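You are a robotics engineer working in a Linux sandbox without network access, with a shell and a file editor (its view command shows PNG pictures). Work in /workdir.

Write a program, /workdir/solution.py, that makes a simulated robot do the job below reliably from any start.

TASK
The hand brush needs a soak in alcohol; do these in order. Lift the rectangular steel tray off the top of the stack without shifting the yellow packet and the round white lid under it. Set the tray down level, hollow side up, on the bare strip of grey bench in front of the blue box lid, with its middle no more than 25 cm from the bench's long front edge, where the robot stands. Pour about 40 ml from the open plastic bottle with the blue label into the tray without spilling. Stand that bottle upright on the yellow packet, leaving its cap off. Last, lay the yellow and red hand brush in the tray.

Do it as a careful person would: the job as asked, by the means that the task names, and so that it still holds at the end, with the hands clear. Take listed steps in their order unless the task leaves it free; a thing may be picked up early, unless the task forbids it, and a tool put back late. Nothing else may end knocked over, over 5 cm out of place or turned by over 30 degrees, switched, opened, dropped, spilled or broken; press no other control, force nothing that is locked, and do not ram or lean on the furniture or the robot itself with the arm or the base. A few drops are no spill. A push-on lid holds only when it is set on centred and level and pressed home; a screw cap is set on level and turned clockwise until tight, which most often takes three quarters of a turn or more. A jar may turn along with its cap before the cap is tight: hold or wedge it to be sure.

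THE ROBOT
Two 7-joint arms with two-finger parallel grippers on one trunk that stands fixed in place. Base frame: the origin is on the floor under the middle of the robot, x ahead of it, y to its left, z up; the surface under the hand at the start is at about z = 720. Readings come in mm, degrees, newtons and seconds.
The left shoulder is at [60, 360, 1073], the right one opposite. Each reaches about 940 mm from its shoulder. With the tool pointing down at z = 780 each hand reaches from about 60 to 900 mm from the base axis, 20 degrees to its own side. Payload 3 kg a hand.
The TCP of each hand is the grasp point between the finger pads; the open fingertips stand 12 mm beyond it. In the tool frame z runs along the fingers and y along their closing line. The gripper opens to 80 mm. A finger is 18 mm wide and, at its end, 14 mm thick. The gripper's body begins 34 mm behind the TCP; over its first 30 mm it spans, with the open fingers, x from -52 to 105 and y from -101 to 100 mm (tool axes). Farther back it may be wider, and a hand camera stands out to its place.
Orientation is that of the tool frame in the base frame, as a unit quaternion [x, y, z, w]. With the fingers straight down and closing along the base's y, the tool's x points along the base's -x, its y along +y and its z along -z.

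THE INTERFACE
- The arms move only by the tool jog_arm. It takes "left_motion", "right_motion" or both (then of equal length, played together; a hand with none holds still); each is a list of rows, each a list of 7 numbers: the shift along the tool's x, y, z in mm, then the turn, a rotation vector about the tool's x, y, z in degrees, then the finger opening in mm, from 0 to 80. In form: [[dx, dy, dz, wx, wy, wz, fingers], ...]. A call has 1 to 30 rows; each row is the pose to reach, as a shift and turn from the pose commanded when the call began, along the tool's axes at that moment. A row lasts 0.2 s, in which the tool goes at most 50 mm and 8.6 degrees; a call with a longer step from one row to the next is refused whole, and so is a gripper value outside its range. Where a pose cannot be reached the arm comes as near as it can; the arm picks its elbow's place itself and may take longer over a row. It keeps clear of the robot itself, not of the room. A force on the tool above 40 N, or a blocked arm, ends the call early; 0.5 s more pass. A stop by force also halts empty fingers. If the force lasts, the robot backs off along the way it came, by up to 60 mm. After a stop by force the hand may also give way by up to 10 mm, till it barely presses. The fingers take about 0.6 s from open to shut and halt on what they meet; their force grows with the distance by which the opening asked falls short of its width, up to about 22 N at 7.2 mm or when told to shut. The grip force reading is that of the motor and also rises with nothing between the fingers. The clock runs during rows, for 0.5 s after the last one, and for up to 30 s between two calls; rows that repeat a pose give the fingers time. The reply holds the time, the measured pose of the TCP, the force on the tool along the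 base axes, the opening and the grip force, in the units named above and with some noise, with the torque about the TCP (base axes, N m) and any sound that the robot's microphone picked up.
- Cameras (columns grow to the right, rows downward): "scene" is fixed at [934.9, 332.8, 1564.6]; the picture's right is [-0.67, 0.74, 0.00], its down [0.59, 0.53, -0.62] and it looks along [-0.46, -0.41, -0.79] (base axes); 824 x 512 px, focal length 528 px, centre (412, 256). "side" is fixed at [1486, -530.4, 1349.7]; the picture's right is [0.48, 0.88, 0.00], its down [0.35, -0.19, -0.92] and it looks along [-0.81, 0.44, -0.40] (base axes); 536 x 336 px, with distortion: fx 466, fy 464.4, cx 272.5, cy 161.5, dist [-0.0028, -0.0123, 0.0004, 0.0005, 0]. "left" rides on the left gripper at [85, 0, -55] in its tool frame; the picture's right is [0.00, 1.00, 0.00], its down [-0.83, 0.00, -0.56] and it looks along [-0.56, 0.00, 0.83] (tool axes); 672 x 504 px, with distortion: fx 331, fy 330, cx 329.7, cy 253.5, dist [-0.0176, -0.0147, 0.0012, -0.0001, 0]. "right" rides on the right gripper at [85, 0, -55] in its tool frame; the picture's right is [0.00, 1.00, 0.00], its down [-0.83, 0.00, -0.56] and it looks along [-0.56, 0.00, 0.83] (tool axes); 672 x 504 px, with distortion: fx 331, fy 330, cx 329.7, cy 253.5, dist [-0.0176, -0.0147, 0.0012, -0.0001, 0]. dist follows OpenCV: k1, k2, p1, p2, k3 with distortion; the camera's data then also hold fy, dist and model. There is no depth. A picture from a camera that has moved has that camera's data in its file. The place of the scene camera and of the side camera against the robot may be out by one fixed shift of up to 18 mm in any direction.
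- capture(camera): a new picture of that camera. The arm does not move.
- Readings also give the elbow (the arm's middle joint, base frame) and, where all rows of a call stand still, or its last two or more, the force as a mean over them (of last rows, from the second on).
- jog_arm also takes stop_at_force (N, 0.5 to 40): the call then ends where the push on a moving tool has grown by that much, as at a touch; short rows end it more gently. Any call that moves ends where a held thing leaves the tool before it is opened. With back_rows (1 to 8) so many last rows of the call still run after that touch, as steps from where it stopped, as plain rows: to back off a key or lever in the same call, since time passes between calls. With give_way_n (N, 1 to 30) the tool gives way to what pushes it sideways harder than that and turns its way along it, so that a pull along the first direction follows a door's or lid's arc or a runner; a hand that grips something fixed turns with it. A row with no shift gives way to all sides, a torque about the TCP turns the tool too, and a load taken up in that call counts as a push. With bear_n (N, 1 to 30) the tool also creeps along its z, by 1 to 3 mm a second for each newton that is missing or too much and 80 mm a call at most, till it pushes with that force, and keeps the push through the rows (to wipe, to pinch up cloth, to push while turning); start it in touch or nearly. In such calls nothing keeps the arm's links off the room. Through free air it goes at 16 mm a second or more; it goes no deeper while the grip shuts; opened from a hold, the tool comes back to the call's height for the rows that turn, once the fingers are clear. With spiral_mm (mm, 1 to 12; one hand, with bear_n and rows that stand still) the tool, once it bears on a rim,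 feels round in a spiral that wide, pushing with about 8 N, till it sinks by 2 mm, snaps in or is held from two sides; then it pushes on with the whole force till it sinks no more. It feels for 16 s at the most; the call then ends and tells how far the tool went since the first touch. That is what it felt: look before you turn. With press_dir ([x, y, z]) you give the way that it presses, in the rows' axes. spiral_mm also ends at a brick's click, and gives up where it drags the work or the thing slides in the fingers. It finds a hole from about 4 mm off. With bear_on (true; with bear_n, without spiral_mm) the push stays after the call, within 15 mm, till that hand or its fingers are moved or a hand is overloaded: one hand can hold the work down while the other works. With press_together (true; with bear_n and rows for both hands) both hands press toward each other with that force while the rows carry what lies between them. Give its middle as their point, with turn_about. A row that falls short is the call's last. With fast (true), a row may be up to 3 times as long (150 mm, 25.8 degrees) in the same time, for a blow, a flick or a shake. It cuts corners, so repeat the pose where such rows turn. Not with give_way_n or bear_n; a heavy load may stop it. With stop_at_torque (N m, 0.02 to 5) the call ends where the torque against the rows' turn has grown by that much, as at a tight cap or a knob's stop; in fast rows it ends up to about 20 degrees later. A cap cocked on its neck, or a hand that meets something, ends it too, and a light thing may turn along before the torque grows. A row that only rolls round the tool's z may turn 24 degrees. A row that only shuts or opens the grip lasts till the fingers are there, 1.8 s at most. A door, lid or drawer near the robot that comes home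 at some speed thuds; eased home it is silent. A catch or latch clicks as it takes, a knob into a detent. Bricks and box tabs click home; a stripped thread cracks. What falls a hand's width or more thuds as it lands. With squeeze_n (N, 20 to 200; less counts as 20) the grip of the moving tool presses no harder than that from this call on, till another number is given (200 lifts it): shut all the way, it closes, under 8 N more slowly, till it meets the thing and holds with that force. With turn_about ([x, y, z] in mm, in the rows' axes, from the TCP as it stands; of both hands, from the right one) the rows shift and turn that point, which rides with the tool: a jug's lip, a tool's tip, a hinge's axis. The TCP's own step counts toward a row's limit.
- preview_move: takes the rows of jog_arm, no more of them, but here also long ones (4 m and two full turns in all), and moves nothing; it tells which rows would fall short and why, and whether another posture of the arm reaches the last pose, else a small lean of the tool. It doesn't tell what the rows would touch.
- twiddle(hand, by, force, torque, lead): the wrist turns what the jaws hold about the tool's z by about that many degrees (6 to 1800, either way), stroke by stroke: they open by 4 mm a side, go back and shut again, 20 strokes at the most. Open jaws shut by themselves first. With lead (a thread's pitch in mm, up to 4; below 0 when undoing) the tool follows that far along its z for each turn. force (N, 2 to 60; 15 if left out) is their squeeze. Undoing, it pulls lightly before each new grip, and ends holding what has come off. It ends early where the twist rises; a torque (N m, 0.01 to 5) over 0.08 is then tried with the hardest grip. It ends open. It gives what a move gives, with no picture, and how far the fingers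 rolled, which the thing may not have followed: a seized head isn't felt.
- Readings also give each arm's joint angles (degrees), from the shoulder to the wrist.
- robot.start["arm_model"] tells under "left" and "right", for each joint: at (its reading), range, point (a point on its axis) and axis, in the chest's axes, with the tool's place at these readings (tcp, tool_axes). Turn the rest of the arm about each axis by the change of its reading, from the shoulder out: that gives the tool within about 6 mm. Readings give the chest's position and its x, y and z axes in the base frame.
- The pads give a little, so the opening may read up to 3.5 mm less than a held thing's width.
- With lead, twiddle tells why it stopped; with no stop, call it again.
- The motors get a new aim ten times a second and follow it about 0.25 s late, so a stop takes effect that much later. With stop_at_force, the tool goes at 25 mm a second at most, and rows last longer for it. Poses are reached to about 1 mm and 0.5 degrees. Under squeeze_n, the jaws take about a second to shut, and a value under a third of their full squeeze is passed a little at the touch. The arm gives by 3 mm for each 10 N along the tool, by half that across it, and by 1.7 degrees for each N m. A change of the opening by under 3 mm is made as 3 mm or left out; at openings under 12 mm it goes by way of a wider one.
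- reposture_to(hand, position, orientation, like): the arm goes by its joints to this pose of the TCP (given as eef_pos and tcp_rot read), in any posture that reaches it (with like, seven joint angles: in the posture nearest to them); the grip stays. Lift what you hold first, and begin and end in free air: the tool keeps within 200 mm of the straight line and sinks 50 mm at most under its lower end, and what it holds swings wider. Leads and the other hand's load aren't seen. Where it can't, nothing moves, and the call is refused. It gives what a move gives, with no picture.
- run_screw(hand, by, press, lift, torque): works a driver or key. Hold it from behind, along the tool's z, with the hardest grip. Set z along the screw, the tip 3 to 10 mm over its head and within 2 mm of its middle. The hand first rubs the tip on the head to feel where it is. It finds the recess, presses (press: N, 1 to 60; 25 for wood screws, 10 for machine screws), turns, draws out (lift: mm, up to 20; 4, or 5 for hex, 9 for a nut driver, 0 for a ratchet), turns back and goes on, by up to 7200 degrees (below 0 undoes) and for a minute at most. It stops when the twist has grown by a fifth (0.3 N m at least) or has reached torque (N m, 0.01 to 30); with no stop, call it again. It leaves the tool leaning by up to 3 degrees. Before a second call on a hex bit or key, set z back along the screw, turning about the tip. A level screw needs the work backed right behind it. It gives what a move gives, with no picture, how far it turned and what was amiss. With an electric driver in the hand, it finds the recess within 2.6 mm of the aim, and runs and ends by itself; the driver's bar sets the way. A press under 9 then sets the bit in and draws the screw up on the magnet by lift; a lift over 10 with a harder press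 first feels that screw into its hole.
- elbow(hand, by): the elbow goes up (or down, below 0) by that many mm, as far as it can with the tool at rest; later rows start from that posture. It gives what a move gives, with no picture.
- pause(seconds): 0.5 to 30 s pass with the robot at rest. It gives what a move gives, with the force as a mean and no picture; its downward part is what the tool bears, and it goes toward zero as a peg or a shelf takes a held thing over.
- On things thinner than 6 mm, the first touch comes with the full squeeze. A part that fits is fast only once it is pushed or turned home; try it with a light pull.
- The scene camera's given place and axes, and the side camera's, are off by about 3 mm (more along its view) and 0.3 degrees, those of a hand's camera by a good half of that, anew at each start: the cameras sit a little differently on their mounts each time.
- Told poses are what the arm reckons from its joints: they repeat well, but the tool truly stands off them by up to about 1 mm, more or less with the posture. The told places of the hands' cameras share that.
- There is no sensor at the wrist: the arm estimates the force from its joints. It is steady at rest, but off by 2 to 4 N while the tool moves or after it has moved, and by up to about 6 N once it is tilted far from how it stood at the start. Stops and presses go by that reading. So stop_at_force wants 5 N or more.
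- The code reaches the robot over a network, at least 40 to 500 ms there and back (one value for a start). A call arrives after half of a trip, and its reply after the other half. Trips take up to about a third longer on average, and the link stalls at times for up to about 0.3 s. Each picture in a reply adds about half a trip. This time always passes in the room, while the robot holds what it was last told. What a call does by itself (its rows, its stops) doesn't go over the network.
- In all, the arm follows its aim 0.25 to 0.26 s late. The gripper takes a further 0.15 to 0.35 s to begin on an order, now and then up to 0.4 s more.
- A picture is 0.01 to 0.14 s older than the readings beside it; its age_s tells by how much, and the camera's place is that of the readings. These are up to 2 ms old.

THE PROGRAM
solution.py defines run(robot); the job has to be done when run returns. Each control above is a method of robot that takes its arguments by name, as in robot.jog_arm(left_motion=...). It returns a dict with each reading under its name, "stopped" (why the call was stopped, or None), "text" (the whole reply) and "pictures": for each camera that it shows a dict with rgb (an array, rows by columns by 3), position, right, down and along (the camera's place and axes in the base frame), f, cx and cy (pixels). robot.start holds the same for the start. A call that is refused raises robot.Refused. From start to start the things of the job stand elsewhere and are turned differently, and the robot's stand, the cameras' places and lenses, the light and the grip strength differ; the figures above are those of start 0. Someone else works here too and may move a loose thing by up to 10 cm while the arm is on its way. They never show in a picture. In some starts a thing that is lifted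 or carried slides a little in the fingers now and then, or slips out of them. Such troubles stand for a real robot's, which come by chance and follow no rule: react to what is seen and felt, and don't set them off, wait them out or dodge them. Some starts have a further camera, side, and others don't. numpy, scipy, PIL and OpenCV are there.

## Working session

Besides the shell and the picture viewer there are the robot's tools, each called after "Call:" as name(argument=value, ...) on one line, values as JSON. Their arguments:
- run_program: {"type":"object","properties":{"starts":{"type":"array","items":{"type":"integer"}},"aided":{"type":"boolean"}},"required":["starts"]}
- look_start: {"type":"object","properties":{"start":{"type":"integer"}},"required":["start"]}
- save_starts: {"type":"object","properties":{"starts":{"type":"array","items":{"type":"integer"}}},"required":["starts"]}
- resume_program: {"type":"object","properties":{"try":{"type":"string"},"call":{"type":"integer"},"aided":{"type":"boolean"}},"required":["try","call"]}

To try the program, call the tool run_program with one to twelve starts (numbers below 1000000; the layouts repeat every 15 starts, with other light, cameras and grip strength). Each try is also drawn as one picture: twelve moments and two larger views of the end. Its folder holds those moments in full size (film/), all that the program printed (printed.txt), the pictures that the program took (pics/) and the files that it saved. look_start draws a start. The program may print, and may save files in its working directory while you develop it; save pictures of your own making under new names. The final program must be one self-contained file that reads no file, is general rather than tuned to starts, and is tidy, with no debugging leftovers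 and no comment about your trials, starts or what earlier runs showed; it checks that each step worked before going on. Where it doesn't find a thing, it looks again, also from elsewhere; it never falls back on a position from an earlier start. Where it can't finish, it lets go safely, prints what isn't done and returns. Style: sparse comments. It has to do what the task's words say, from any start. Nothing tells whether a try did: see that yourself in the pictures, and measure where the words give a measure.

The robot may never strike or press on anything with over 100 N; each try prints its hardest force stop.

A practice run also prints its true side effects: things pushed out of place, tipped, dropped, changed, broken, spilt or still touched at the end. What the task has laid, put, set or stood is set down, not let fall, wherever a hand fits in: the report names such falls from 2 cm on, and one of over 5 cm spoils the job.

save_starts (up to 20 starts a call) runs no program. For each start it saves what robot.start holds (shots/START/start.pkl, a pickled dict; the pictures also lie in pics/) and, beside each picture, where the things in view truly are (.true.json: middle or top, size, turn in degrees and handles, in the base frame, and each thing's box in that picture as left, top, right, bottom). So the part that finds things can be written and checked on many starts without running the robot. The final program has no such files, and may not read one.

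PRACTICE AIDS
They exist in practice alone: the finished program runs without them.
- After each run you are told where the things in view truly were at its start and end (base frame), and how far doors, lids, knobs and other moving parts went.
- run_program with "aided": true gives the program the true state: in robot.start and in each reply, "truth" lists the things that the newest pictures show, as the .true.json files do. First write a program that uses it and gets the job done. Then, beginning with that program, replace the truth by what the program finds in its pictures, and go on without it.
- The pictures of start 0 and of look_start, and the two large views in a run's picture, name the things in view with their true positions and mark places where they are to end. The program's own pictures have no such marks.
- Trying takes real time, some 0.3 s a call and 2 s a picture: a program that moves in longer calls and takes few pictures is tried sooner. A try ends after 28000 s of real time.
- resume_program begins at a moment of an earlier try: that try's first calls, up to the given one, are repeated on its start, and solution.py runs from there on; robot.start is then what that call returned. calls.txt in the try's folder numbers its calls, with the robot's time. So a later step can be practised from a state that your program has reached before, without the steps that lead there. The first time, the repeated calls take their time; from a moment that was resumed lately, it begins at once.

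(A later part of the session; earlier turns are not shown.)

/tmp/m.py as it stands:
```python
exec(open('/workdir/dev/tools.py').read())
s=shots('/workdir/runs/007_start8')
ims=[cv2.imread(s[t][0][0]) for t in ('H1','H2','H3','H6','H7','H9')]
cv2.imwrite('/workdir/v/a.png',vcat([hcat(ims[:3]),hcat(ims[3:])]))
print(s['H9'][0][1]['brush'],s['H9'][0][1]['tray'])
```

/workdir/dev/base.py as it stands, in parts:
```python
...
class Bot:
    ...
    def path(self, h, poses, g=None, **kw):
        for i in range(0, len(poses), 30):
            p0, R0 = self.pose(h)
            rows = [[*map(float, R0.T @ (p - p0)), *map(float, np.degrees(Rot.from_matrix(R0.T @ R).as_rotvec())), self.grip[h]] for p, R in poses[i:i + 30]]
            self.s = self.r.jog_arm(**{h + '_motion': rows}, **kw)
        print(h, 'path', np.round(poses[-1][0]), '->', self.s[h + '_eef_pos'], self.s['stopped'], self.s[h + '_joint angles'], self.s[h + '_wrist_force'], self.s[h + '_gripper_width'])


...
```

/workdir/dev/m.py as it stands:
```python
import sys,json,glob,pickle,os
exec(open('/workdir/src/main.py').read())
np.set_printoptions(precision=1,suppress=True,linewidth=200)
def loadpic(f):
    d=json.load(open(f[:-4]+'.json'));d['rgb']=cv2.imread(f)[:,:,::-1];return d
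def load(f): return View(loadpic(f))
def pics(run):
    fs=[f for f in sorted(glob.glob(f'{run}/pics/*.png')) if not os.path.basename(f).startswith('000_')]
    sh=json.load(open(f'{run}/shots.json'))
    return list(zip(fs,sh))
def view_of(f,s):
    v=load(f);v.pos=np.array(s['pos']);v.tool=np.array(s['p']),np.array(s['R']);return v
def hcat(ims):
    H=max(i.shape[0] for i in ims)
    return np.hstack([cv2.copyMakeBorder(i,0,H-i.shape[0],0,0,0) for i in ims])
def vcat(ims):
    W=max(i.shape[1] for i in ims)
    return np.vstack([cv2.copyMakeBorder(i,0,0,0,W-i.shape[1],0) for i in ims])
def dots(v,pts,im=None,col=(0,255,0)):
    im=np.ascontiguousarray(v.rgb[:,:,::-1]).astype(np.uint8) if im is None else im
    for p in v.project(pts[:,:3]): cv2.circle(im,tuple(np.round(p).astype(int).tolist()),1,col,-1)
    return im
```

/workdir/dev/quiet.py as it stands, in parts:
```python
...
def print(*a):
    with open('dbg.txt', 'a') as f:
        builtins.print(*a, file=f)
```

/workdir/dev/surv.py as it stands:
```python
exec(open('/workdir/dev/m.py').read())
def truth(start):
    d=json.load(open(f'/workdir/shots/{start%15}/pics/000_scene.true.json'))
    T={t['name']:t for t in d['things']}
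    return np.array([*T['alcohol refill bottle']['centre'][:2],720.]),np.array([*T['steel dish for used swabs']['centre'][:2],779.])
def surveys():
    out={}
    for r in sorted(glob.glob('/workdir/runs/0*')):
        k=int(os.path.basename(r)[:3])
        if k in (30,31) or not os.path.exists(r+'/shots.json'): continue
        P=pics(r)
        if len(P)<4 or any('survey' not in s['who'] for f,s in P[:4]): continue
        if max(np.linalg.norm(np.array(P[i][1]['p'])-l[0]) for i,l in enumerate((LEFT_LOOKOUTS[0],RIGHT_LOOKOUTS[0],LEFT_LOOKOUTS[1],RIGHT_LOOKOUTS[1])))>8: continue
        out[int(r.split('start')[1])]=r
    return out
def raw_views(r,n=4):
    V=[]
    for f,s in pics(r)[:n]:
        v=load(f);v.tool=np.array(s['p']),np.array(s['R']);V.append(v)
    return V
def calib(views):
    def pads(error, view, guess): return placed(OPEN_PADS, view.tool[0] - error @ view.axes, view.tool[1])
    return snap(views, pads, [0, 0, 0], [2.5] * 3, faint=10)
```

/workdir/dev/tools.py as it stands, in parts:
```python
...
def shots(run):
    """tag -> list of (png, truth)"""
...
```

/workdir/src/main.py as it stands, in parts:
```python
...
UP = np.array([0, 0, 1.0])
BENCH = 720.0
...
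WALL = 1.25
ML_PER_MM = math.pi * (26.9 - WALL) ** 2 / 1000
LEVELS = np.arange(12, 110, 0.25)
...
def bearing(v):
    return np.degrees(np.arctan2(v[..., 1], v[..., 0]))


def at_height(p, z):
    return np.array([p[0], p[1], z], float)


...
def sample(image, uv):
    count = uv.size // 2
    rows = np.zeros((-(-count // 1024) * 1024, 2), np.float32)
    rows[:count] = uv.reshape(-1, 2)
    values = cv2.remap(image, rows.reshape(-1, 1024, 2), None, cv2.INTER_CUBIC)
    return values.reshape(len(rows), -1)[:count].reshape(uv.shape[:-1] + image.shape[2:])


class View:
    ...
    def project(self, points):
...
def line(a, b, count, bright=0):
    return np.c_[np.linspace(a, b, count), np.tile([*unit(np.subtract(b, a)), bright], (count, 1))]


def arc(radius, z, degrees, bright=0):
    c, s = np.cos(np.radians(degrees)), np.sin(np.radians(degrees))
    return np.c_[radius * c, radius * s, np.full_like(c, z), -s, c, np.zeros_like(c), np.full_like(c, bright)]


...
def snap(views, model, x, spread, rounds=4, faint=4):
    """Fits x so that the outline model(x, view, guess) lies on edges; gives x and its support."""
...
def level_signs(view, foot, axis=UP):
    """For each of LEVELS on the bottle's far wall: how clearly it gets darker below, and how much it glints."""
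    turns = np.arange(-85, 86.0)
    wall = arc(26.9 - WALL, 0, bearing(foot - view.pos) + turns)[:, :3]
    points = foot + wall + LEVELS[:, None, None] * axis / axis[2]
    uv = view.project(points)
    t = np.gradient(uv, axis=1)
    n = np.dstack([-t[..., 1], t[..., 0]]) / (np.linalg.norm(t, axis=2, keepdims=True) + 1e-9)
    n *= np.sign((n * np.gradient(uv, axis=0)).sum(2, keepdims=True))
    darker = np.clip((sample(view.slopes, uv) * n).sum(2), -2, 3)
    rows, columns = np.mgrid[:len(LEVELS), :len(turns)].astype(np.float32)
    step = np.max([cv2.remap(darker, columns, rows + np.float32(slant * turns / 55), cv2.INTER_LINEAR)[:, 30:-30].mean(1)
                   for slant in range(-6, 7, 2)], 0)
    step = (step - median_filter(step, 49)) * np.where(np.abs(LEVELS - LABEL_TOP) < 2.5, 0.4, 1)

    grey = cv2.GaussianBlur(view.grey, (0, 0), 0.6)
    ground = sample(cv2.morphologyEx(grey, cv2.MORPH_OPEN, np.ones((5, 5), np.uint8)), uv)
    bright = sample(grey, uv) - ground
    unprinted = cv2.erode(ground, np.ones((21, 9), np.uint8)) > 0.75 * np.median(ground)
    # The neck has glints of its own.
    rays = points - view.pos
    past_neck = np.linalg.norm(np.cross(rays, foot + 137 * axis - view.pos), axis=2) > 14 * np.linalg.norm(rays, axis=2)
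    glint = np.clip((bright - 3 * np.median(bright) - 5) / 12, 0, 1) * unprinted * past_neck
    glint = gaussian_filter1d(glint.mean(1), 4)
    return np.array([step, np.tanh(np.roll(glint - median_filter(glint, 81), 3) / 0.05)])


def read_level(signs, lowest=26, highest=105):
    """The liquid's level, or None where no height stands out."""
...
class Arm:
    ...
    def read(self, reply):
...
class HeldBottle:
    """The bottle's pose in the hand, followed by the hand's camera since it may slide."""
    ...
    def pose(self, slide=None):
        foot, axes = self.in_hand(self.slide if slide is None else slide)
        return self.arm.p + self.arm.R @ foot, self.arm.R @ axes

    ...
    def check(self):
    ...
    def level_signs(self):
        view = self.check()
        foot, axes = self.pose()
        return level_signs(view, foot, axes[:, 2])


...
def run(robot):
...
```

Call:
run_program(starts=[60183,60184,60185,60186,60187,60188,60189,60190,60191,60192,60193,60194])

```text
start 60183: the program ran to its end; ended at 160 s after 111 calls; force stops 0; side effects: none; picture: runs/064_start60183/film.png
truly, at the start (base frame, mm): steel dish for used swabs middle [380.0, 0.0, 771.0], turned -90.0 degrees; bench front top [378.0, 170.0, 720.0], turned -90.0 degrees; alcohol refill bottle middle [483.0, -346.0, 795.0], turned -1.0 degrees; yellow taped packet middle [380.0, 0.0, 747.0], turned -90.0 degrees; yellow hand brush middle [820.0, 62.0, 732.0], turned -73.0 degrees; black right sandal middle [716.0, 259.0, 760.0], turned 136.0 degrees; blue screw cap middle [500.0, -250.0, 728.0], turned -90.0 degrees; white pail lid middle [380.0, 0.0, 726.0], turned -90.0 degrees; pale blue toothbrush middle [715.0, 91.0, 727.0], turned 95.0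 degrees; cream brush cup middle [610.0, -570.0, 768.0], turned -90.0 degrees
truly, at the end (base frame, mm): steel dish for used swabs middle [407.0, 215.0, 729.0], turned -90.0 degrees; bench front top [378.0, 170.0, 720.0], turned -90.0 degrees; alcohol refill bottle middle [378.0, -3.0, 837.0], turned 37.0 degrees; yellow taped packet middle [380.0, 0.0, 747.0], turned -90.0 degrees; yellow hand brush middle [406.0, 237.0, 738.0], turned -90.0 degrees; blue screw cap middle [500.0, -250.0, 728.0], turned -90.0 degrees; cream brush cup middle [610.0, -570.0, 768.0], turned -90.0 degrees; black right sandal middle [716.0, 259.0, 760.0], turned 136.0 degrees
truly, parts that move: steel pump dish slides from 0 (shut) to 6 (open) mm: -0 at the start, -0 to -0 on the way, -0 at the end
Poured about 37 ml.
All steps are done.

start 60184: the program ran to its end; ended at 144 s after 105 calls; force stops 0; side effects: none; picture: runs/064_start60184/film.png
truly, at the start (base frame, mm): steel dish for used swabs middle [380.0, 50.0, 771.0], turned -90.0 degrees; bench front top [378.0, 220.0, 720.0], turned -90.0 degrees; alcohol refill bottle middle [420.0, -232.0, 795.0], turned 78.0 degrees; yellow taped packet middle [380.0, 50.0, 747.0], turned -90.0 degrees; yellow hand brush middle [820.0, 112.0, 732.0], turned -73.0 degrees; blue screw cap middle [500.0, -200.0, 728.0], turned -90.0 degrees; white wipe middle [775.0, -41.0, 750.0], its own corners [[770.0, 37.0, 747.0], [708.0, -105.0, 721.0], [822.0, -129.0, 720.0], [794.0, 31.0, 744.0]], 58% lying open; white pail lid middle [380.0, 50.0, 726.0], turned -90.0 degrees; yellow tape roll middle [780.0, 2.0, 735.0], turned -50.0 degrees; black right sandal middle [716.0, 310.0, 760.0], turned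 136.0 degrees
truly, at the end (base frame, mm): steel dish for used swabs middle [407.0, 264.0, 729.0], turned -90.0 degrees; bench front top [378.0, 220.0, 720.0], turned -90.0 degrees; alcohol refill bottle middle [380.0, 47.0, 837.0], turned 103.0 degrees; yellow taped packet middle [380.0, 50.0, 747.0], turned -90.0 degrees; yellow hand brush middle [407.0, 286.0, 738.0], turned -90.0 degrees; blue screw cap middle [500.0, -200.0, 728.0], turned -90.0 degrees; cream brush cup middle [610.0, -520.0, 768.0], turned -90.0 degrees; black right sandal middle [716.0, 310.0, 760.0], turned 136.0 degrees
truly, parts that move: steel pump dish slides from 0 (shut) to 6 (open) mm: -0 at the start, -0 to -0 on the way, -0 at the end
Poured about 42 ml.
All steps are done.

start 60185: the program ran to its end; ended at 167 s after 105 calls; force stops 0; side effects: none; picture: runs/064_start60185/film.png
truly, at the start (base frame, mm): steel dish for used swabs middle [380.0, 0.0, 771.0], turned -90.0 degrees; bench front top [378.0, 170.0, 720.0], turned -90.0 degrees; alcohol refill bottle middle [402.0, -351.0, 795.0], turned 105.0 degrees; yellow taped packet middle [380.0, 0.0, 747.0], turned -90.0 degrees; yellow hand brush middle [820.0, 62.0, 732.0], turned -73.0 degrees; blue screw cap middle [500.0, -250.0, 728.0], turned -90.0 degrees; cream brush cup middle [610.0, -570.0, 768.0], turned -90.0 degrees; white wipe middle [775.0, -91.0, 750.0], its own corners [[769.0, -13.0, 747.0], [708.0, -155.0, 721.0], [822.0, -179.0, 720.0], [794.0, -19.0, 744.0]], 58% lying open; black right sandal middle [716.0, 259.0, 760.0], turned 136.0 degrees; white pail lid middle [380.0, 0.0, 726.0], turned -90.0 degrees; sponge middle [750.0, -610.0, 736.0]; pale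 blue toothbrush middle [715.0, 91.0, 727.0], turned 95.0 degrees; yellow tape roll middle [780.0, -48.0, 735.0], turned -50.0 degrees
truly, at the end (base frame, mm): steel dish for used swabs middle [407.0, 214.0, 729.0], turned -90.0 degrees; bench front top [378.0, 170.0, 720.0], turned -90.0 degrees; alcohol refill bottle middle [381.0, 0.0, 837.0], turned 125.0 degrees; yellow taped packet middle [380.0, 0.0, 747.0], turned -90.0 degrees; yellow hand brush middle [408.0, 238.0, 738.0], turned -91.0 degrees; blue screw cap middle [500.0, -250.0, 728.0], turned -90.0 degrees; cream brush cup middle [610.0, -570.0, 768.0], turned -90.0 degrees; black right sandal middle [716.0, 259.0, 760.0], turned 136.0 degrees
truly, parts that move: steel pump dish slides from 0 (shut) to 6 (open) mm: -0 at the start, -0 to -0 on the way, -0 at the end
Poured about 40 ml.
All steps are done.

start 60186: the program ran to its end; ended at 244 s after 151 calls; force stops 0; side effects: none; picture: runs/064_start60186/film.png
truly, at the start (base frame, mm): steel dish for used swabs middle [380.0, 0.0, 771.0], turned -90.0 degrees; bench front top [378.0, 170.0, 720.0], turned -90.0 degrees; alcohol refill bottle middle [362.0, -130.0, 795.0], turned 14.0 degrees; yellow taped packet middle [380.0, 0.0, 747.0], turned -90.0 degrees; yellow hand brush middle [820.0, 62.0, 732.0], turned -73.0 degrees; black right sandal middle [716.0, 259.0, 760.0], turned 136.0 degrees; blue screw cap middle [500.0, -250.0, 728.0], turned -90.0 degrees; pale blue toothbrush middle [715.0, 91.0, 727.0], turned 95.0 degrees; white pail lid middle [380.0, 0.0, 726.0], turned -90.0 degrees
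truly, at the end (base frame, mm): steel dish for used swabs middle [406.0, 214.0, 729.0], turned -91.0 degrees; bench front top [378.0, 170.0, 720.0], turned -90.0 degrees; alcohol refill bottle middle [380.0, -6.0, 837.0], turned 34.0 degrees; yellow taped packet middle [380.0, 0.0, 747.0], turned -90.0 degrees; yellow hand brush middle [406.0, 238.0, 738.0], turned -92.0 degrees; blue screw cap middle [500.0, -250.0, 728.0], turned -90.0 degrees; cream brush cup middle [610.0, -570.0, 768.0], turned -90.0 degrees; black right sandal middle [716.0, 259.0, 760.0], turned 136.0 degrees
truly, parts that move: steel pump dish slides from 0 (shut) to 6 (open) mm: -0 at the start, -0 to -0 on the way, -0 at the end
Poured about 49 ml.
All steps are done.

start 60187: the program ran to its end; ended at 196 s after 104 calls; force stops 0; side effects: none; picture: runs/064_start60187/film.png
truly, at the start (base frame, mm): steel dish for used swabs middle [380.0, 0.0, 771.0], turned -90.0 degrees; bench front top [378.0, 170.0, 720.0], turned -90.0 degrees; alcohol refill bottle middle [504.0, -39.0, 795.0], turned -101.0 degrees; yellow taped packet middle [380.0, 0.0, 747.0], turned -90.0 degrees; yellow hand brush middle [820.0, 62.0, 732.0], turned -73.0 degrees; black right sandal middle [716.0, 259.0, 760.0], turned 136.0 degrees; blue screw cap middle [500.0, -250.0, 728.0], turned -90.0 degrees; pale blue toothbrush middle [715.0, 91.0, 727.0], turned 95.0 degrees; cotton swab middle [868.0, 389.0, 747.0], turned -74.0 degrees; cotton swab middle [865.0, 395.0, 743.0], turned -99.0 degrees; cotton swab middle [867.0, 384.0, 741.0], turned -66.0 degrees; cotton swab middle [870.0, 394.0, 743.0], turned -99.0 degrees; cotton swab middle [871.0, 386.0, 741.0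], turned -66.0 degrees; cotton swab middle [867.0, 399.0, 738.0], turned -112.0 degrees; cotton swab middle [876.0, 397.0, 746.0], turned -99.0 degrees; cotton swab middle [871.0, 380.0, 735.0], turned -51.0 degrees
truly, at the end (base frame, mm): steel dish for used swabs middle [405.0, 214.0, 729.0], turned -90.0 degrees; bench front top [378.0, 170.0, 720.0], turned -90.0 degrees; alcohol refill bottle middle [377.0, -4.0, 837.0], turned -56.0 degrees; yellow taped packet middle [380.0, 0.0, 747.0], turned -90.0 degrees; yellow hand brush middle [404.0, 236.0, 738.0], turned -91.0 degrees; blue screw cap middle [500.0, -250.0, 728.0], turned -90.0 degrees; cream brush cup middle [610.0, -570.0, 768.0], turned -90.0 degrees; black right sandal middle [716.0, 259.0, 760.0], turned 136.0 degrees
truly, parts that move: steel pump dish slides from 0 (shut) to 6 (open) mm: -0 at the start, -0 to -0 on the way, -0 at the end
Poured about 42 ml.
All steps are done.

start 60188: the program ran to its end; ended at 260 s after 176 calls; force stops 0; side effects: none; picture: runs/064_start60188/film.png
truly, at the start (base frame, mm): steel dish for used swabs middle [430.0, 50.0, 771.0], turned -90.0 degrees; bench front top [428.0, 220.0, 720.0], turned -90.0 degrees; alcohol refill bottle middle [383.0, -257.0, 795.0], turned 8.0 degrees; yellow taped packet middle [430.0, 50.0, 747.0], turned -90.0 degrees; yellow hand brush middle [870.0, 112.0, 732.0], turned -73.0 degrees; blue screw cap middle [550.0, -200.0, 728.0], turned -90.0 degrees; white pail lid middle [430.0, 50.0, 726.0], turned -90.0 degrees; black right sandal middle [766.0, 309.0, 760.0], turned 136.0 degrees; pale blue toothbrush middle [765.0, 141.0, 727.0], turned 95.0 degrees
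truly, at the end (base frame, mm): steel dish for used swabs middle [453.0, 265.0, 729.0], turned -90.0 degrees; bench front top [428.0, 220.0, 720.0], turned -90.0 degrees; alcohol refill bottle middle [430.0, 49.0, 837.0], turned 15.0 degrees; yellow taped packet middle [430.0, 50.0, 747.0], turned -90.0 degrees; yellow hand brush middle [452.0, 289.0, 738.0], turned -90.0 degrees; blue screw cap middle [550.0, -200.0, 728.0], turned -90.0 degrees; cream brush cup middle [660.0, -520.0, 768.0], turned -90.0 degrees; black right sandal middle [766.0, 309.0, 760.0], turned 136.0 degrees
truly, parts that move: steel pump dish slides from 0 (shut) to 6 (open) mm: -0 at the start, -0 to -0 on the way, -0 at the end
Poured about 42 ml.
All steps are done.

start 60189: the program ran to its end; ended at 167 s after 104 calls; force stops 0; side effects: none; picture: runs/064_start60189/film.png
truly, at the start (base frame, mm): steel dish for used swabs middle [430.0, 50.0, 771.0], turned -90.0 degrees; bench front top [428.0, 220.0, 720.0], turned -90.0 degrees; alcohol refill bottle middle [387.0, -306.0, 795.0], turned 5.0 degrees; yellow taped packet middle [430.0, 50.0, 747.0], turned -90.0 degrees; yellow hand brush middle [870.0, 112.0, 732.0], turned -73.0 degrees; blue screw cap middle [550.0, -200.0, 728.0], turned -90.0 degrees; white wipe middle [825.0, -41.0, 750.0], its own corners [[820.0, 37.0, 747.0], [758.0, -105.0, 721.0], [872.0, -129.0, 720.0], [844.0, 31.0, 744.0]], 58% lying open; white pail lid middle [430.0, 50.0, 726.0], turned -90.0 degrees; yellow tape roll middle [830.0, 2.0, 735.0], turned -50.0 degrees; black right sandal middle [766.0, 310.0, 760.0], turned 136.0 degrees; cream brush cup middle [660.0, -520.0, 768.0], turned -90.0 degrees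; pale blue toothbrush middle [765.0, 141.0, 727.0], turned 95.0 degrees
truly, at the end (base frame, mm): steel dish for used swabs middle [455.0, 265.0, 729.0], turned -90.0 degrees; bench front top [428.0, 220.0, 720.0], turned -90.0 degrees; alcohol refill bottle middle [430.0, 46.0, 837.0], turned 15.0 degrees; yellow taped packet middle [430.0, 50.0, 747.0], turned -90.0 degrees; yellow hand brush middle [454.0, 287.0, 738.0], turned -91.0 degrees; blue screw cap middle [550.0, -200.0, 728.0], turned -90.0 degrees; cream brush cup middle [660.0, -520.0, 768.0], turned -90.0 degrees; black right sandal middle [766.0, 310.0, 760.0], turned 136.0 degrees
truly, parts that move: steel pump dish slides from 0 (shut) to 6 (open) mm: -0 at the start, -0 to -0 on the way, -0 at the end
Poured about 43 ml.
All steps are done.

start 60190: the program ran to its end; ended at 167 s after 104 calls; force stops 0; side effects: none; picture: runs/064_start60190/film.png
truly, at the start (base frame, mm): steel dish for used swabs middle [380.0, 0.0, 771.0], turned -90.0 degrees; bench front top [378.0, 170.0, 720.0], turned -90.0 degrees; alcohol refill bottle middle [469.0, -382.0, 795.0], turned -85.0 degrees; yellow taped packet middle [380.0, 0.0, 747.0], turned -90.0 degrees; yellow hand brush middle [820.0, 62.0, 732.0], turned -73.0 degrees; blue screw cap middle [500.0, -250.0, 728.0], turned -90.0 degrees; cream brush cup middle [610.0, -570.0, 768.0], turned -90.0 degrees; white pail lid middle [380.0, 0.0, 726.0], turned -90.0 degrees; white wipe middle [775.0, -91.0, 750.0], its own corners [[769.0, -13.0, 747.0], [708.0, -155.0, 721.0], [822.0, -179.0, 720.0], [794.0, -19.0, 744.0]], 58% lying open; pale blue toothbrush middle [715.0, 91.0, 727.0], turned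 95.0 degrees; black right sandal middle [716.0, 259.0, 760.0], turned 136.0 degrees; sponge middle [750.0, -610.0, 736.0]
truly, at the end (base frame, mm): steel dish for used swabs middle [405.0, 214.0, 729.0], turned -90.0 degrees; bench front top [378.0, 170.0, 720.0], turned -90.0 degrees; alcohol refill bottle middle [378.0, -5.0, 837.0], turned -45.0 degrees; yellow taped packet middle [380.0, 0.0, 747.0], turned -90.0 degrees; yellow hand brush middle [402.0, 238.0, 738.0], turned -90.0 degrees; blue screw cap middle [500.0, -250.0, 728.0], turned -90.0 degrees; cream brush cup middle [610.0, -570.0, 768.0], turned -90.0 degrees; black right sandal middle [716.0, 259.0, 760.0], turned 136.0 degrees
truly, parts that move: steel pump dish slides from 0 (shut) to 6 (open) mm: -0 at the start, -0 to -0 on the way, -0 at the end
Poured about 35 ml.
All steps are done.

start 60191: the program ran to its end; ended at 156 s after 107 calls; force stops 0; side effects: none; picture: runs/064_start60191/film.png
truly, at the start (base frame, mm): steel dish for used swabs middle [380.0, 0.0, 771.0], turned -90.0 degrees; bench front top [378.0, 170.0, 720.0], turned -90.0 degrees; alcohol refill bottle middle [287.0, -350.0, 795.0], turned 156.0 degrees; yellow taped packet middle [380.0, 0.0, 747.0], turned -90.0 degrees; yellow hand brush middle [820.0, 62.0, 732.0], turned -73.0 degrees; blue screw cap middle [500.0, -250.0, 728.0], turned -90.0 degrees; black right sandal middle [716.0, 259.0, 760.0], turned 136.0 degrees; white wipe middle [775.0, -91.0, 750.0], its own corners [[769.0, -13.0, 747.0], [708.0, -155.0, 721.0], [822.0, -179.0, 720.0], [794.0, -19.0, 744.0]], 58% lying open; pale blue toothbrush middle [715.0, 91.0, 727.0], turned 95.0 degrees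; steel pump dish middle [930.0, 242.0, 815.0], slid to -0.0 (shut 0.0, open 6.0); yellow tape roll middle [780.0, -48.0, 735.0], turned -50.0 degrees; steel pump collar middle [930.0, 242.0, 768.0], turned -81.0 degrees; white pail lid middle [380.0, 0.0, 726.0], turned -90.0 degrees
truly, at the end (base frame, mm): steel dish for used swabs middle [405.0, 213.0, 729.0], turned -90.0 degrees; bench front top [378.0, 170.0, 720.0], turned -90.0 degrees; alcohol refill bottle middle [381.0, -5.0, 837.0], turned 160.0 degrees; yellow taped packet middle [380.0, 0.0, 747.0], turned -90.0 degrees; yellow hand brush middle [405.0, 234.0, 738.0], turned -91.0 degrees; blue screw cap middle [500.0, -250.0, 728.0], turned -90.0 degrees; cream brush cup middle [610.0, -570.0, 768.0], turned -90.0 degrees; black right sandal middle [716.0, 259.0, 760.0], turned 136.0 degrees
truly, parts that move: steel pump dish slides from 0 (shut) to 6 (open) mm: -0 at the start, -0 to -0 on the way, -0 at the end
Poured about 34 ml.
All steps are done.

start 60192: the program ran to its end; ended at 170 s after 104 calls; force stops 0; side effects: none; picture: runs/064_start60192/film.png
truly, at the start (base frame, mm): steel dish for used swabs middle [380.0, -50.0, 771.0], turned -90.0 degrees; bench front top [378.0, 120.0, 720.0], turned -90.0 degrees; alcohol refill bottle middle [348.0, -279.0, 795.0], turned 98.0 degrees; yellow taped packet middle [380.0, -50.0, 747.0], turned -90.0 degrees; yellow hand brush middle [820.0, 12.0, 732.0], turned -73.0 degrees; blue screw cap middle [500.0, -300.0, 728.0], turned -90.0 degrees; black right sandal middle [716.0, 209.0, 760.0], turned 136.0 degrees; white pail lid middle [380.0, -50.0, 726.0], turned -90.0 degrees; pale blue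 toothbrush middle [715.0, 41.0, 727.0], turned 95.0 degrees; steel pump dish middle [930.0, 192.0, 815.0], slid to -0.0 (shut 0.0, open 6.0); steel pump collar middle [930.0, 192.0, 768.0], turned -81.0 degrees; white wipe middle [775.0, -141.0, 750.0], its own corners [[769.0, -63.0, 747.0], [708.0, -205.0, 721.0], [821.0, -229.0, 720.0], [794.0, -69.0, 744.0]], 58% lying open; cotton swab middle [868.0, 339.0, 747.0], turned -74.0 degrees; cotton swab middle [867.0, 334.0, 741.0], turned -66.0 degrees; cotton swab middle [865.0, 345.0, 743.0], turned -99.0 degrees; cotton swab middle [870.0, 344.0, 743.0], turned -99.0 degrees
truly, at the end (base frame, mm): steel dish for used swabs middle [405.0, 163.0, 729.0], turned -90.0 degrees; bench front top [378.0, 120.0, 720.0], turned -90.0 degrees; alcohol refill bottle middle [380.0, -51.0, 837.0], turned 111.0 degrees; yellow taped packet middle [380.0, -50.0, 747.0], turned -90.0 degrees; yellow hand brush middle [404.0, 186.0, 738.0], turned -91.0 degrees; blue screw cap middle [500.0, -300.0, 728.0], turned -90.0 degrees; cream brush cup middle [610.0, -620.0, 768.0], turned -90.0 degrees; white pail lid middle [380.0, -50.0, 726.0], turned -90.0 degrees
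truly, parts that move: steel pump dish slides from 0 (shut) to 6 (open) mm: -0 at the start, -0 to -0 on the way, -0 at the end
Poured about 41 ml.
All steps are done.

start 60193: the program ran to its end; ended at 140 s after 104 calls; force stops 0; side effects: none; picture: runs/064_start60193/film.png
truly, at the start (base frame, mm): steel dish for used swabs middle [380.0, 0.0, 771.0], turned -90.0 degrees; bench front top [378.0, 170.0, 720.0], turned -90.0 degrees; alcohol refill bottle middle [346.0, -385.0, 795.0], turned -36.0 degrees; yellow taped packet middle [380.0, 0.0, 747.0], turned -90.0 degrees; yellow hand brush middle [820.0, 62.0, 732.0], turned -73.0 degrees; blue screw cap middle [500.0, -250.0, 728.0], turned -90.0 degrees; black right sandal middle [716.0, 260.0, 760.0], turned 136.0 degrees; pale blue toothbrush middle [715.0, 91.0, 727.0], turned 95.0 degrees; white wipe middle [775.0, -91.0, 750.0], its own corners [[770.0, -13.0, 747.0], [708.0, -155.0, 721.0], [822.0, -179.0, 720.0], [794.0, -19.0, 744.0]], 58% lying open; white pail lid middle [380.0, 0.0, 726.0], turned -90.0 degrees; steel pump dish middle [930.0, 242.0, 815.0], slid to -0.0 (shut 0.0, open 6.0)
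truly, at the end (base frame, mm): steel dish for used swabs middle [406.0, 214.0, 729.0], turned -90.0 degrees; bench front top [378.0, 170.0, 720.0], turned -90.0 degrees; alcohol refill bottle middle [378.0, -2.0, 837.0], turned -24.0 degrees; yellow taped packet middle [380.0, 0.0, 747.0], turned -90.0 degrees; yellow hand brush middle [405.0, 236.0, 738.0], turned -90.0 degrees; blue screw cap middle [500.0, -250.0, 728.0], turned -90.0 degrees; cream brush cup middle [610.0, -570.0, 768.0], turned -90.0 degrees; black right sandal middle [716.0, 260.0, 760.0], turned 136.0 degrees
truly, parts that move: steel pump dish slides from 0 (shut) to 6 (open) mm: -0 at the start, -0 to -0 on the way, -0 at the end
Poured about 43 ml.
All steps are done.

start 60194: the program ran to its end; ended at 176 s after 105 calls; force stops 0; side effects: none; picture: runs/064_start60194/film.png
truly, at the start (base frame, mm): steel dish for used swabs middle [380.0, 50.0, 771.0], turned -90.0 degrees; bench front top [378.0, 220.0, 720.0], turned -90.0 degrees; alcohol refill bottle middle [456.0, -298.0, 795.0], turned 76.0 degrees; yellow taped packet middle [380.0, 50.0, 747.0], turned -90.0 degrees; yellow hand brush middle [820.0, 112.0, 732.0], turned -73.0 degrees; black right sandal middle [716.0, 309.0, 760.0], turned 136.0 degrees; blue screw cap middle [500.0, -200.0, 728.0], turned -90.0 degrees; pale blue toothbrush middle [715.0, 141.0, 727.0], turned 95.0 degrees; white wipe middle [775.0, -41.0, 750.0], its own corners [[770.0, 37.0, 747.0], [708.0, -105.0, 721.0], [822.0, -129.0, 720.0], [794.0, 31.0, 744.0]], 58% lying open; yellow tape roll middle [780.0, 2.0, 735.0], turned -50.0 degrees
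truly, at the end (base frame, mm): steel dish for used swabs middle [406.0, 264.0, 729.0], turned -90.0 degrees; bench front top [378.0, 220.0, 720.0], turned -90.0 degrees; alcohol refill bottle middle [379.0, 47.0, 837.0], turned 109.0 degrees; yellow taped packet middle [380.0, 50.0, 747.0], turned -90.0 degrees; yellow hand brush middle [407.0, 287.0, 738.0], turned -90.0 degrees; blue screw cap middle [500.0, -200.0, 728.0], turned -90.0 degrees; cream brush cup middle [610.0, -520.0, 768.0], turned -90.0 degrees; black right sandal middle [716.0, 309.0, 760.0], turned 136.0 degrees
truly, parts that move: steel pump dish slides from 0 (shut) to 6 (open) mm: -0 at the start, -0 to -0 on the way, -0 at the end
Poured about 42 ml.
All steps are done.
```

```bash
cd /workdir; cat > dev/truedose.py <<'E'
exec(open('/workdir/dev/surv.py').read())
for r in sorted(sum([glob.glob(a) for a in sys.argv[1:]],[])):
    n=int(r.split('start')[1]);B,T=truth(n);fs=[f for f in sorted(glob.glob(r+'/pics/*_right.png')) if not os.path.basename(f).startswith('000')]
    J=[json.load(open(f[:-4]+'.json')) for f in fs]
    k=next(i for i,j in enumerate(J) if 880<j['position'][2]<960)
    A=[load(f) for f in fs[k-1:k+4]];E=[load(f) for f in fs[-3:]]
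    a,fa=snap(A,standing_bottle,B,[4,4,1]);e,fe=snap(E,standing_bottle,at_height(T,762)+[0,-3,0],[4,4,1])
    la=read_level([level_signs(v,a) for v in A]);le=read_level([level_signs(v,e) for v in E])
    calls=open(r+'/calls.txt').read()
    print(n,la,le,'%.0f ml'%((la-le)*ML_PER_MM) if la and le else '?','fits %.2f %.2f'%(fa,fe),open(r+'/printed.txt').readline().strip(),'pauses',calls.count('pause'))
E
python3 dev/truedose.py 'runs/064_*'; for s in 60186 60188; do awk '{printf "%s ", ($4=="capture"?"c":($4=="jog_arm"?"j":($4=="pause"?"P"$2:"R")))} END{print ""}' runs/064_start$s/calls.txt; done
```

```text
60183 66.0 52.75 27 ml fits 0.31 0.33 Poured about 37 ml. pauses 4
60184 63.25 42.5 43 ml fits 0.32 0.37 Poured about 42 ml. pauses 3
60185 68.25 49.0 40 ml fits 0.41 0.45 Poured about 40 ml. pauses 3
60186 65.75 42.25 49 ml fits 0.38 0.38 Poured about 49 ml. pauses 6
60187 75.5 53.5 45 ml fits 0.36 0.35 Poured about 42 ml. pauses 3
60188 58.75 38.5 42 ml fits 0.43 0.45 Poured about 42 ml. pauses 6
60189 73.75 53.75 41 ml fits 0.44 0.43 Poured about 43 ml. pauses 3
60190 67.0 47.75 40 ml fits 0.39 0.38 Poured about 35 ml. pauses 3
60191 76.5 58.0 38 ml fits 0.46 0.39 Poured about 34 ml. pauses 3
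60192 61.5 41.5 41 ml fits 0.45 0.51 Poured about 41 ml. pauses 3
60193 67.75 47.5 42 ml fits 0.42 0.44 Poured about 43 ml. pauses 3
60194 60.25 40.5 41 ml fits 0.37 0.37 Poured about 42 ml. pauses 3
R R c c R R c c j c c j j c j j j j j j j j j j j c j j c j c j c j c j c j c c j j c c c j P71.5 j j R c R c j c j c j c j c j c j c c j j c c j c j P109.4 c c c j c c j c j c j c j c P134.9 c j c j P146.2 c c c j c c j c j c j c j c P171.6 c j c j P182.7 c c j c c j c j j j c j c j c j c R c R c j c j c j j j j j j j j j j c j 
R R c c R R c c j c c j j c j j j j j j j j j j c j j c j c j c j c j c j c c j j c c j c j P64.7 c c c j c j c j P76.6 c c c j c j c j j j c j c j c j c j c j c j c j c j c c j j c c j c j P118.6 c c c j c c j c j c j c j c P139.4 c j c j P149.0 c c j c c j c j j j c j c j c j c R c R c j c j c j j j j P186.9 j j j R c j c j c j j c j j j j j j j j c j j j j j j j j j j j c j 
```

View /workdir/runs/064_start60186/film.png

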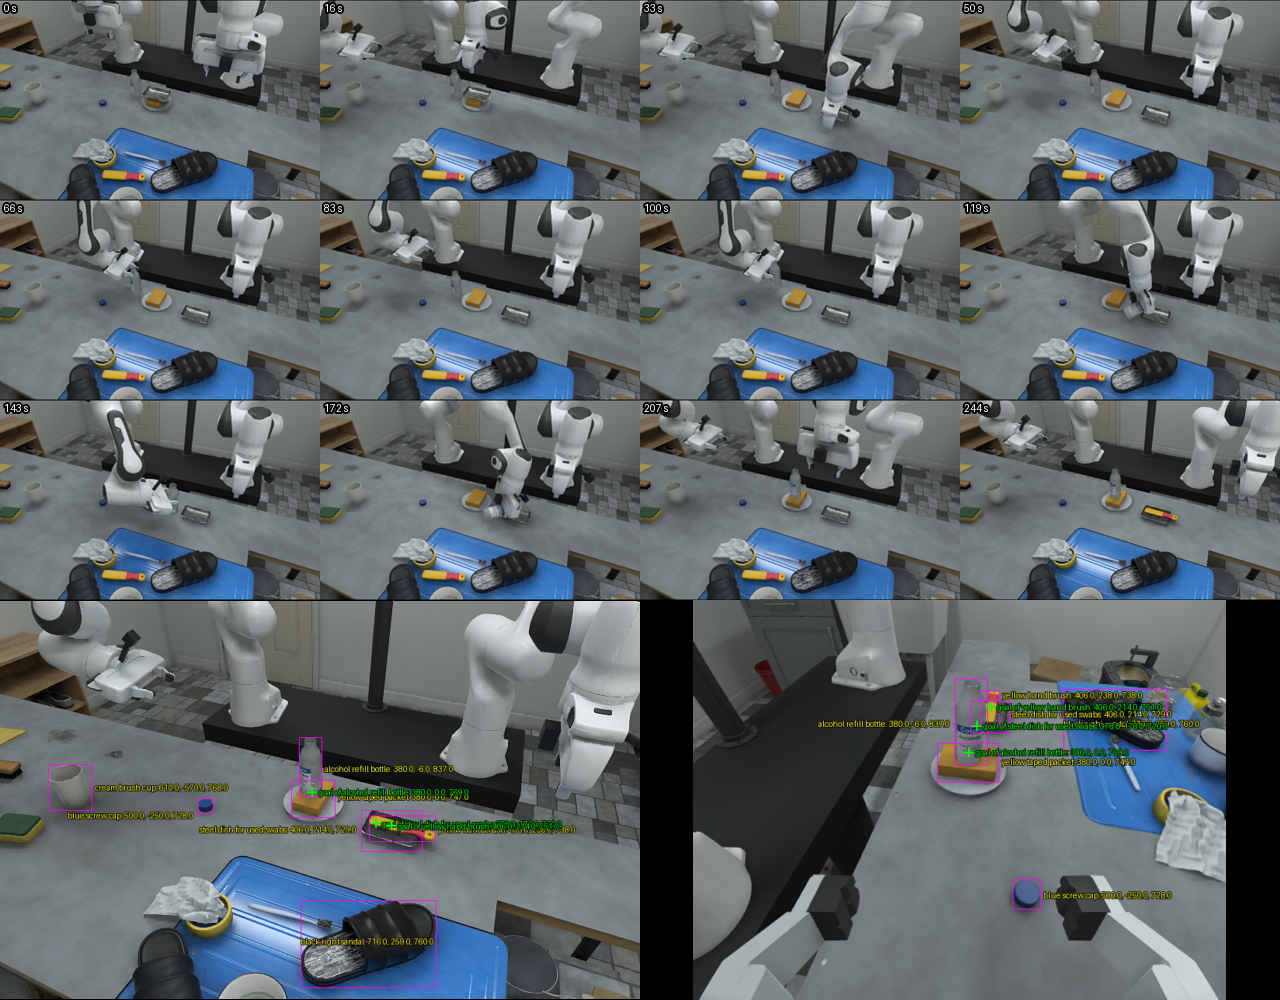

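```bash
cd /workdir; cat > dev/wallview.py <<'E'
exec(open('/workdir/dev/surv.py').read())
rows=[]
for r in sys.argv[1:]:
    n=int(r.split('start')[1]);B,T=truth(n);fs=[f for f in sorted(glob.glob(r+'/pics/*_right.png')) if not os.path.basename(f).startswith('000')]
    J=[json.load(open(f[:-4]+'.json')) for f in fs]
    k=next(i for i,j in enumerate(J) if 880<j['position'][2]<960)
    A=[load(f) for f in fs[k-1:k+4]];E=[load(f) for f in fs[-3:]]
    a,fa=snap(A,standing_bottle,B,[4,4,1]);e,fe=snap(E,standing_bottle,at_height(T,762)+[0,-3,0],[4,4,1]);print(a,B,e)
    ims=[]
    for V,foot in ((A,a),(E,e)):
        for v in V:
            wall = arc(26.9 - WALL, 0, bearing(foot - v.pos) + np.arange(-85, 86.0))[:, :3]
            g = sample(v.grey, v.project(foot + wall + LEVELS[::-1, None, None] * UP))
            im=cv2.cvtColor(np.clip((g - np.median(g)) * 4 + 128, 0, 255).astype(np.uint8),cv2.COLOR_GRAY2BGR)
            for z in range(20,110,10):
                y=int((LEVELS[-1]-z)*4);cv2.line(im,(0,y),(5,y),(0,255,0),1);cv2.putText(im,str(z),(6,y+4),0,0.35,(0,255,0))
            cv2.putText(im,str(read_level([level_signs(v,foot)])),(60,14),0,0.5,(0,0,255));ims.append(im)
    rows.append(hcat(ims))
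cv2.imwrite('v/a.png',vcat(rows))
E
python3 dev/wallview.py runs/064_start60183 runs/064_start60190;  awk '{printf "%s ", ($4=="capture"?"c":($4=="jog_arm"?"j":($4=="pause"?"P"$2:"R")))} END{print ""}' runs/064_start60183/calls.txt
```

```text
[ 484.3 -347.2  720.7] [ 483. -346.  720.] [378.8  -2.9 761.6]
[ 468.4 -377.7  717.3] [ 469. -382.  720.] [375.2  -1.1 759.3]
R R c c R R c c j c c j j c j j j j j j j j j j c j j c j c j c j c j c j c c j j c c j c j P68.3 c c c j P72.8 c c c j c c j c j c j c j c j j P96.5 c j c j P106.1 c c j c c j c j j j c j c j c j c R c R c j c j c j j j j j j j j j j c j 
```

View /workdir/v/a.png

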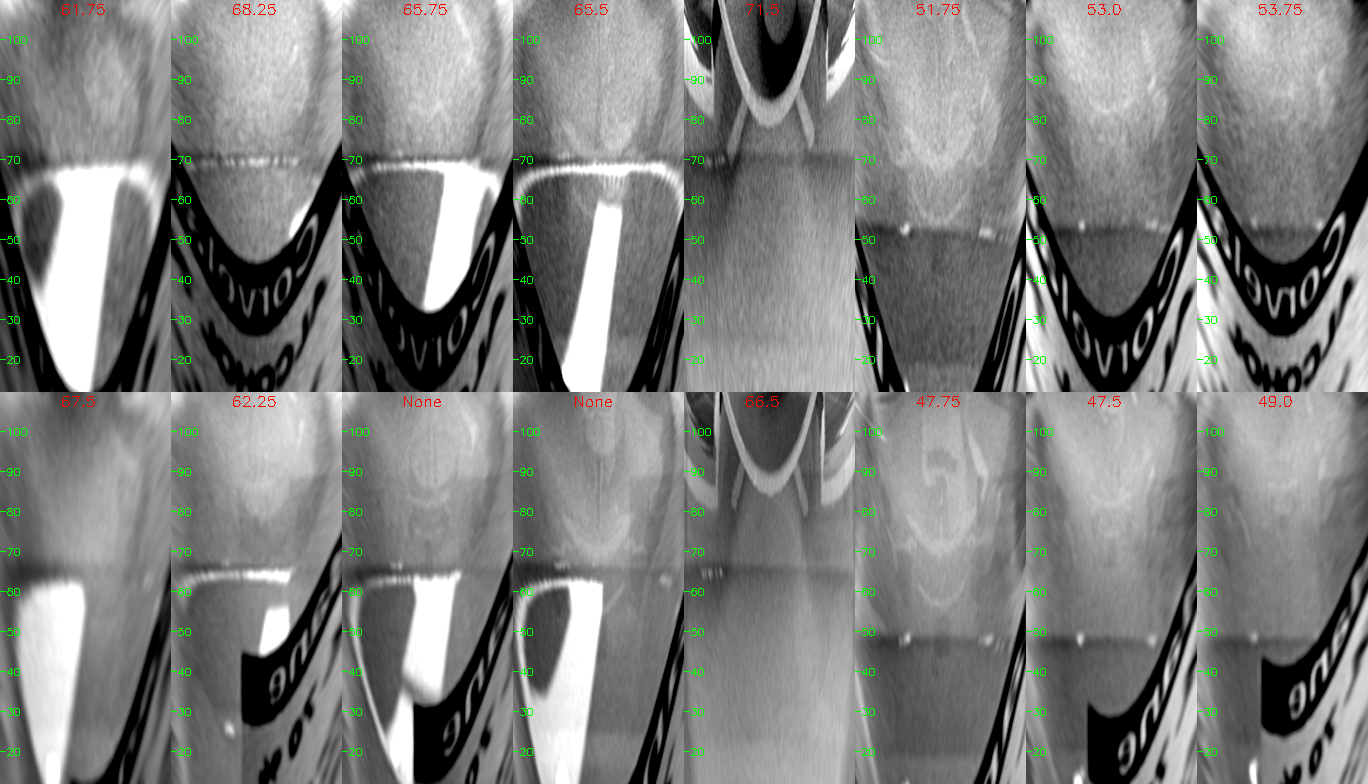

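```bash
cd /workdir; cat > dev/levelcache.py <<'E'
exec(open('/workdir/dev/surv.py').read())
class A:
    def look(self):
        self.p,self.R=np.array(self.s['p']),np.array(self.s['R']);return view_of(self.f,self.s)
def dev(run):
    P=[(f,s) for f,s in pics(run) if s['hand']=='right'];a=A();app=[];b=None;D=dict(S=[],H=[],E=[]);end=[]
    for f,s in P:
        w=s['who'];a.f,a.s=f,s
        if w[0]=='approach_bottle': app.append((f,s))
        elif w[0]=='set_bottle_down': end.append((f,s))
        elif w[0]=='__init__':
            a.look();V=[view_of(*x) for x in app[-5:]];near=at_height(a.p,BENCH)
            foot=snap(V,standing_bottle,near,[3,3,1])[0];b=HeldBottle(a,foot,bearing(a.R[:,2]))
            if not D['H']: D['S']=[(x[0],v.pos,v.axes,foot,UP) for x,v in zip(app[-5:],V)]
        elif w[0]=='check' and b and w[1] in('level_signs','settled_signs','take_bottle'):
            try: v=b.check()
            except Retake: continue
            if w[1]=='level_signs':
                foot,axes=b.pose();D['H'].append((f,v.pos,v.axes,foot,axes[:,2]))
    V=[view_of(*x) for x in end[-3:]];e=snap(V,standing_bottle,at_height(truth(int(run.split('start')[1]))[1],762),[4,4,1])[0]
    D['E']=[(x[0],v.pos,v.axes,e,UP) for x,v in zip(end[-3:],V)]
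    return D
def fin(r):
    B,T=truth(int(r.split('start')[1]));fs=[f for f in sorted(glob.glob(r+'/pics/*_right.png')) if not os.path.basename(f).startswith('000')]
    k=next(i for i,f in enumerate(fs) if 880<json.load(open(f[:-4]+'.json'))['position'][2]<960);D=dict(H=[])
    for key,F,g in (('S',fs[k-1:k+4],B),('E',fs[-3:],at_height(T,762))):
        V=[load(f) for f in F];x,fit=snap(V,standing_bottle,g,[4,4,1]);assert fit>0.25;D[key]=[(f,v.pos,v.axes,x,UP) for f,v in zip(F,V)]
    return D
runs=[r for r in sorted(glob.glob('runs/0*')) if int(r[5:8])>=15 and (os.path.exists(r+'/walls.pkl') or r[5:8] in('050','051','059','061','064'))]
out={}
for r in runs[int(sys.argv[1])::2]:
    try: out[r]=dev(r) if os.path.exists(r+'/shots.json') else fin(r)
    except Exception as e: pass
pickle.dump(out,open(f'v/lc{sys.argv[1]}.pkl','wb'));print(len(out))
E
(OMP_NUM_THREADS=1 python3 dev/levelcache.py 0 & OMP_NUM_THREADS=1 python3 dev/levelcache.py 1; wait)
cat > dev/leveltest.py <<'E'
exec(open('/workdir/dev/m.py').read())
src=open('/workdir/src/main.py').read()
old="    rows, columns = np.mgrid[:len(LEVELS), :len(turns)]"
variants={'base':src}
for g in (30,50):
    variants['glare%d'%g]=src.replace(old,"    shade = sample(view.grey, uv)\n    darker *= cv2.dilate(shade, np.ones((17, 1), np.uint8)) < np.percentile(shade, 70) + %d\n"%g+old)
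F={}
for k,s in variants.items(): n={};exec(s,n);F[k]=n['level_signs']
C={**pickle.load(open('v/lc0.pkl','rb')),**pickle.load(open('v/lc1.pkl','rb'))}
res={}
for r,D in sorted(C.items()):
    sg={k:{} for k in F}
    for key,items in D.items():
        for k in F: sg[k][key]=[]
        for f,pos,axes,foot,axis in items:
            v=load(f);v.pos,v.axes=pos,axes
            for k in F: sg[k][key].append(F[k](v,foot,axis))
    res[r]=sg
pickle.dump(res,open('v/lt.pkl','wb'))
rl=lambda s:(read_level(s) or np.nan) if len(s) else np.nan
T={k:np.array([[rl(g[k]['S']),rl(g[k]['H'][:2]),rl(g[k]['S']+g[k]['H'][:2]),rl(g[k]['H'][-2:]),rl(g[k]['E'])] for g in res.values()]) for k in F}
for k,A in T.items():
    print(k,'none',np.isnan(A).sum(0),'S-h %.2f %.2f'%(np.nanmean(A[:,0]-A[:,1]),np.nanstd(A[:,0]-A[:,1])),'E-h %.2f %.2f'%(np.nanmedian(A[:,4]-A[:,3]),np.nanpercentile(np.abs(A[:,4]-A[:,3]),90)),'shift',np.nanmean(A-T['base'],0).round(2))
for i,r in enumerate(res):
    if any(np.nanmax(np.abs(np.r_[0,A[i]-T['base'][i]]))>1.6 for A in T.values()): print(r[5:],*[A[i] for A in T.values()])
E
python3 dev/leveltest.py
```

```text
93
92
base none [ 3 60  2 60  3] S-h 0.68 0.62 E-h 0.50 1.50 shift [0. 0. 0. 0. 0.]
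glare30 none [ 0 60  0 60  3] S-h 0.70 0.60 E-h 0.50 1.50 shift [ 0. -0. -0. -0.  0.]
glare50 none [ 3 60  2 60  3] S-h 0.69 0.62 E-h 0.50 1.50 shift [ 0. -0.  0. -0.  0.]
```

```bash
cd /workdir; python3 - <<'E'
exec(open('/workdir/dev/m.py').read())
res=pickle.load(open('v/lt.pkl','rb'))
for r,g in res.items():
    L=[read_level(g[k]['S']) for k in g]
    if None in L or '60183' in r or '60190' in r: print(r,L,[[read_level([s]) for s in g[k]['S']] for k in g])
g=res.get('runs/064_start60183')
if g:
    for k in g:
        st,gl=np.mean(g[k]['S'],0);i=(LEVELS>=62)&(LEVELS<=74);print(k,st[i][::4],gl[i][::4])
E
```

```text
runs/015_start33 [None, np.float64(66.25), None] [[np.float64(55.5), np.float64(62.5), np.float64(60.75), np.float64(60.5), np.float64(66.0)], [np.float64(55.75), np.float64(62.5), np.float64(60.75), None, np.float64(66.0)], [np.float64(55.5), np.float64(62.5), np.float64(60.75), np.float64(60.5), np.float64(66.0)]]
runs/059_start40165 [None, np.float64(63.75), None] [[np.float64(63.0), np.float64(59.0), np.float64(63.75), None, np.float64(64.0)], [np.float64(63.0), None, np.float64(63.75), None, np.float64(64.0)], [np.float64(63.0), None, np.float64(63.75), None, np.float64(64.0)]]
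runs/061_start50178 [None, np.float64(75.75), None] [[np.float64(69.75), np.float64(81.0), None, np.float64(75.0), np.float64(79.75)], [np.float64(72.0), np.float64(81.0), None, np.float64(74.5), np.float64(79.75)], [np.float64(69.75), np.float64(81.0), None, np.float64(75.0), np.float64(79.75)]]
runs/064_start60183 [np.float64(66.0), np.float64(66.5), np.float64(66.0)] [[np.float64(61.75), np.float64(68.25), np.float64(65.75), np.float64(65.5), np.float64(71.5)], [np.float64(62.25), np.float64(68.25), np.float64(65.75), np.float64(64.75), np.float64(71.5)], [np.float64(61.75), np.float64(68.25), np.float64(65.75), np.float64(65.5), np.float64(71.5)]]
runs/064_start60190 [np.float64(67.0), np.float64(66.75), np.float64(67.0)] [[np.float64(67.5), np.float64(62.25), None, None, np.float64(66.5)], [np.float64(67.5), np.float64(61.25), None, None, np.float64(66.5)], [np.float64(67.5), np.float64(62.25), None, None, np.float64(66.5)]]
base [ 0.3  0.3  0.2  0.5  0.5  0.5 -0.4 -0.7 -0.5  0.4  1.   0.5  0.1] [0.3 0.4 0.5 0.6 0.6 0.6 0.6 0.6 0.5 0.3 0.  0.  0. ]
glare30 [ 0.1  0.1  0.1  0.4  0.4  0.4 -0.1 -0.4 -0.3  0.3  0.9  0.4  0. ] [0.3 0.4 0.5 0.6 0.6 0.6 0.6 0.6 0.5 0.3 0.  0.  0. ]
glare50 [ 0.3  0.3  0.2  0.5  0.5  0.5 -0.4 -0.7 -0.5  0.4  1.   0.5  0.1] [0.3 0.4 0.5 0.6 0.6 0.6 0.6 0.6 0.5 0.3 0.  0.  0. ]
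```

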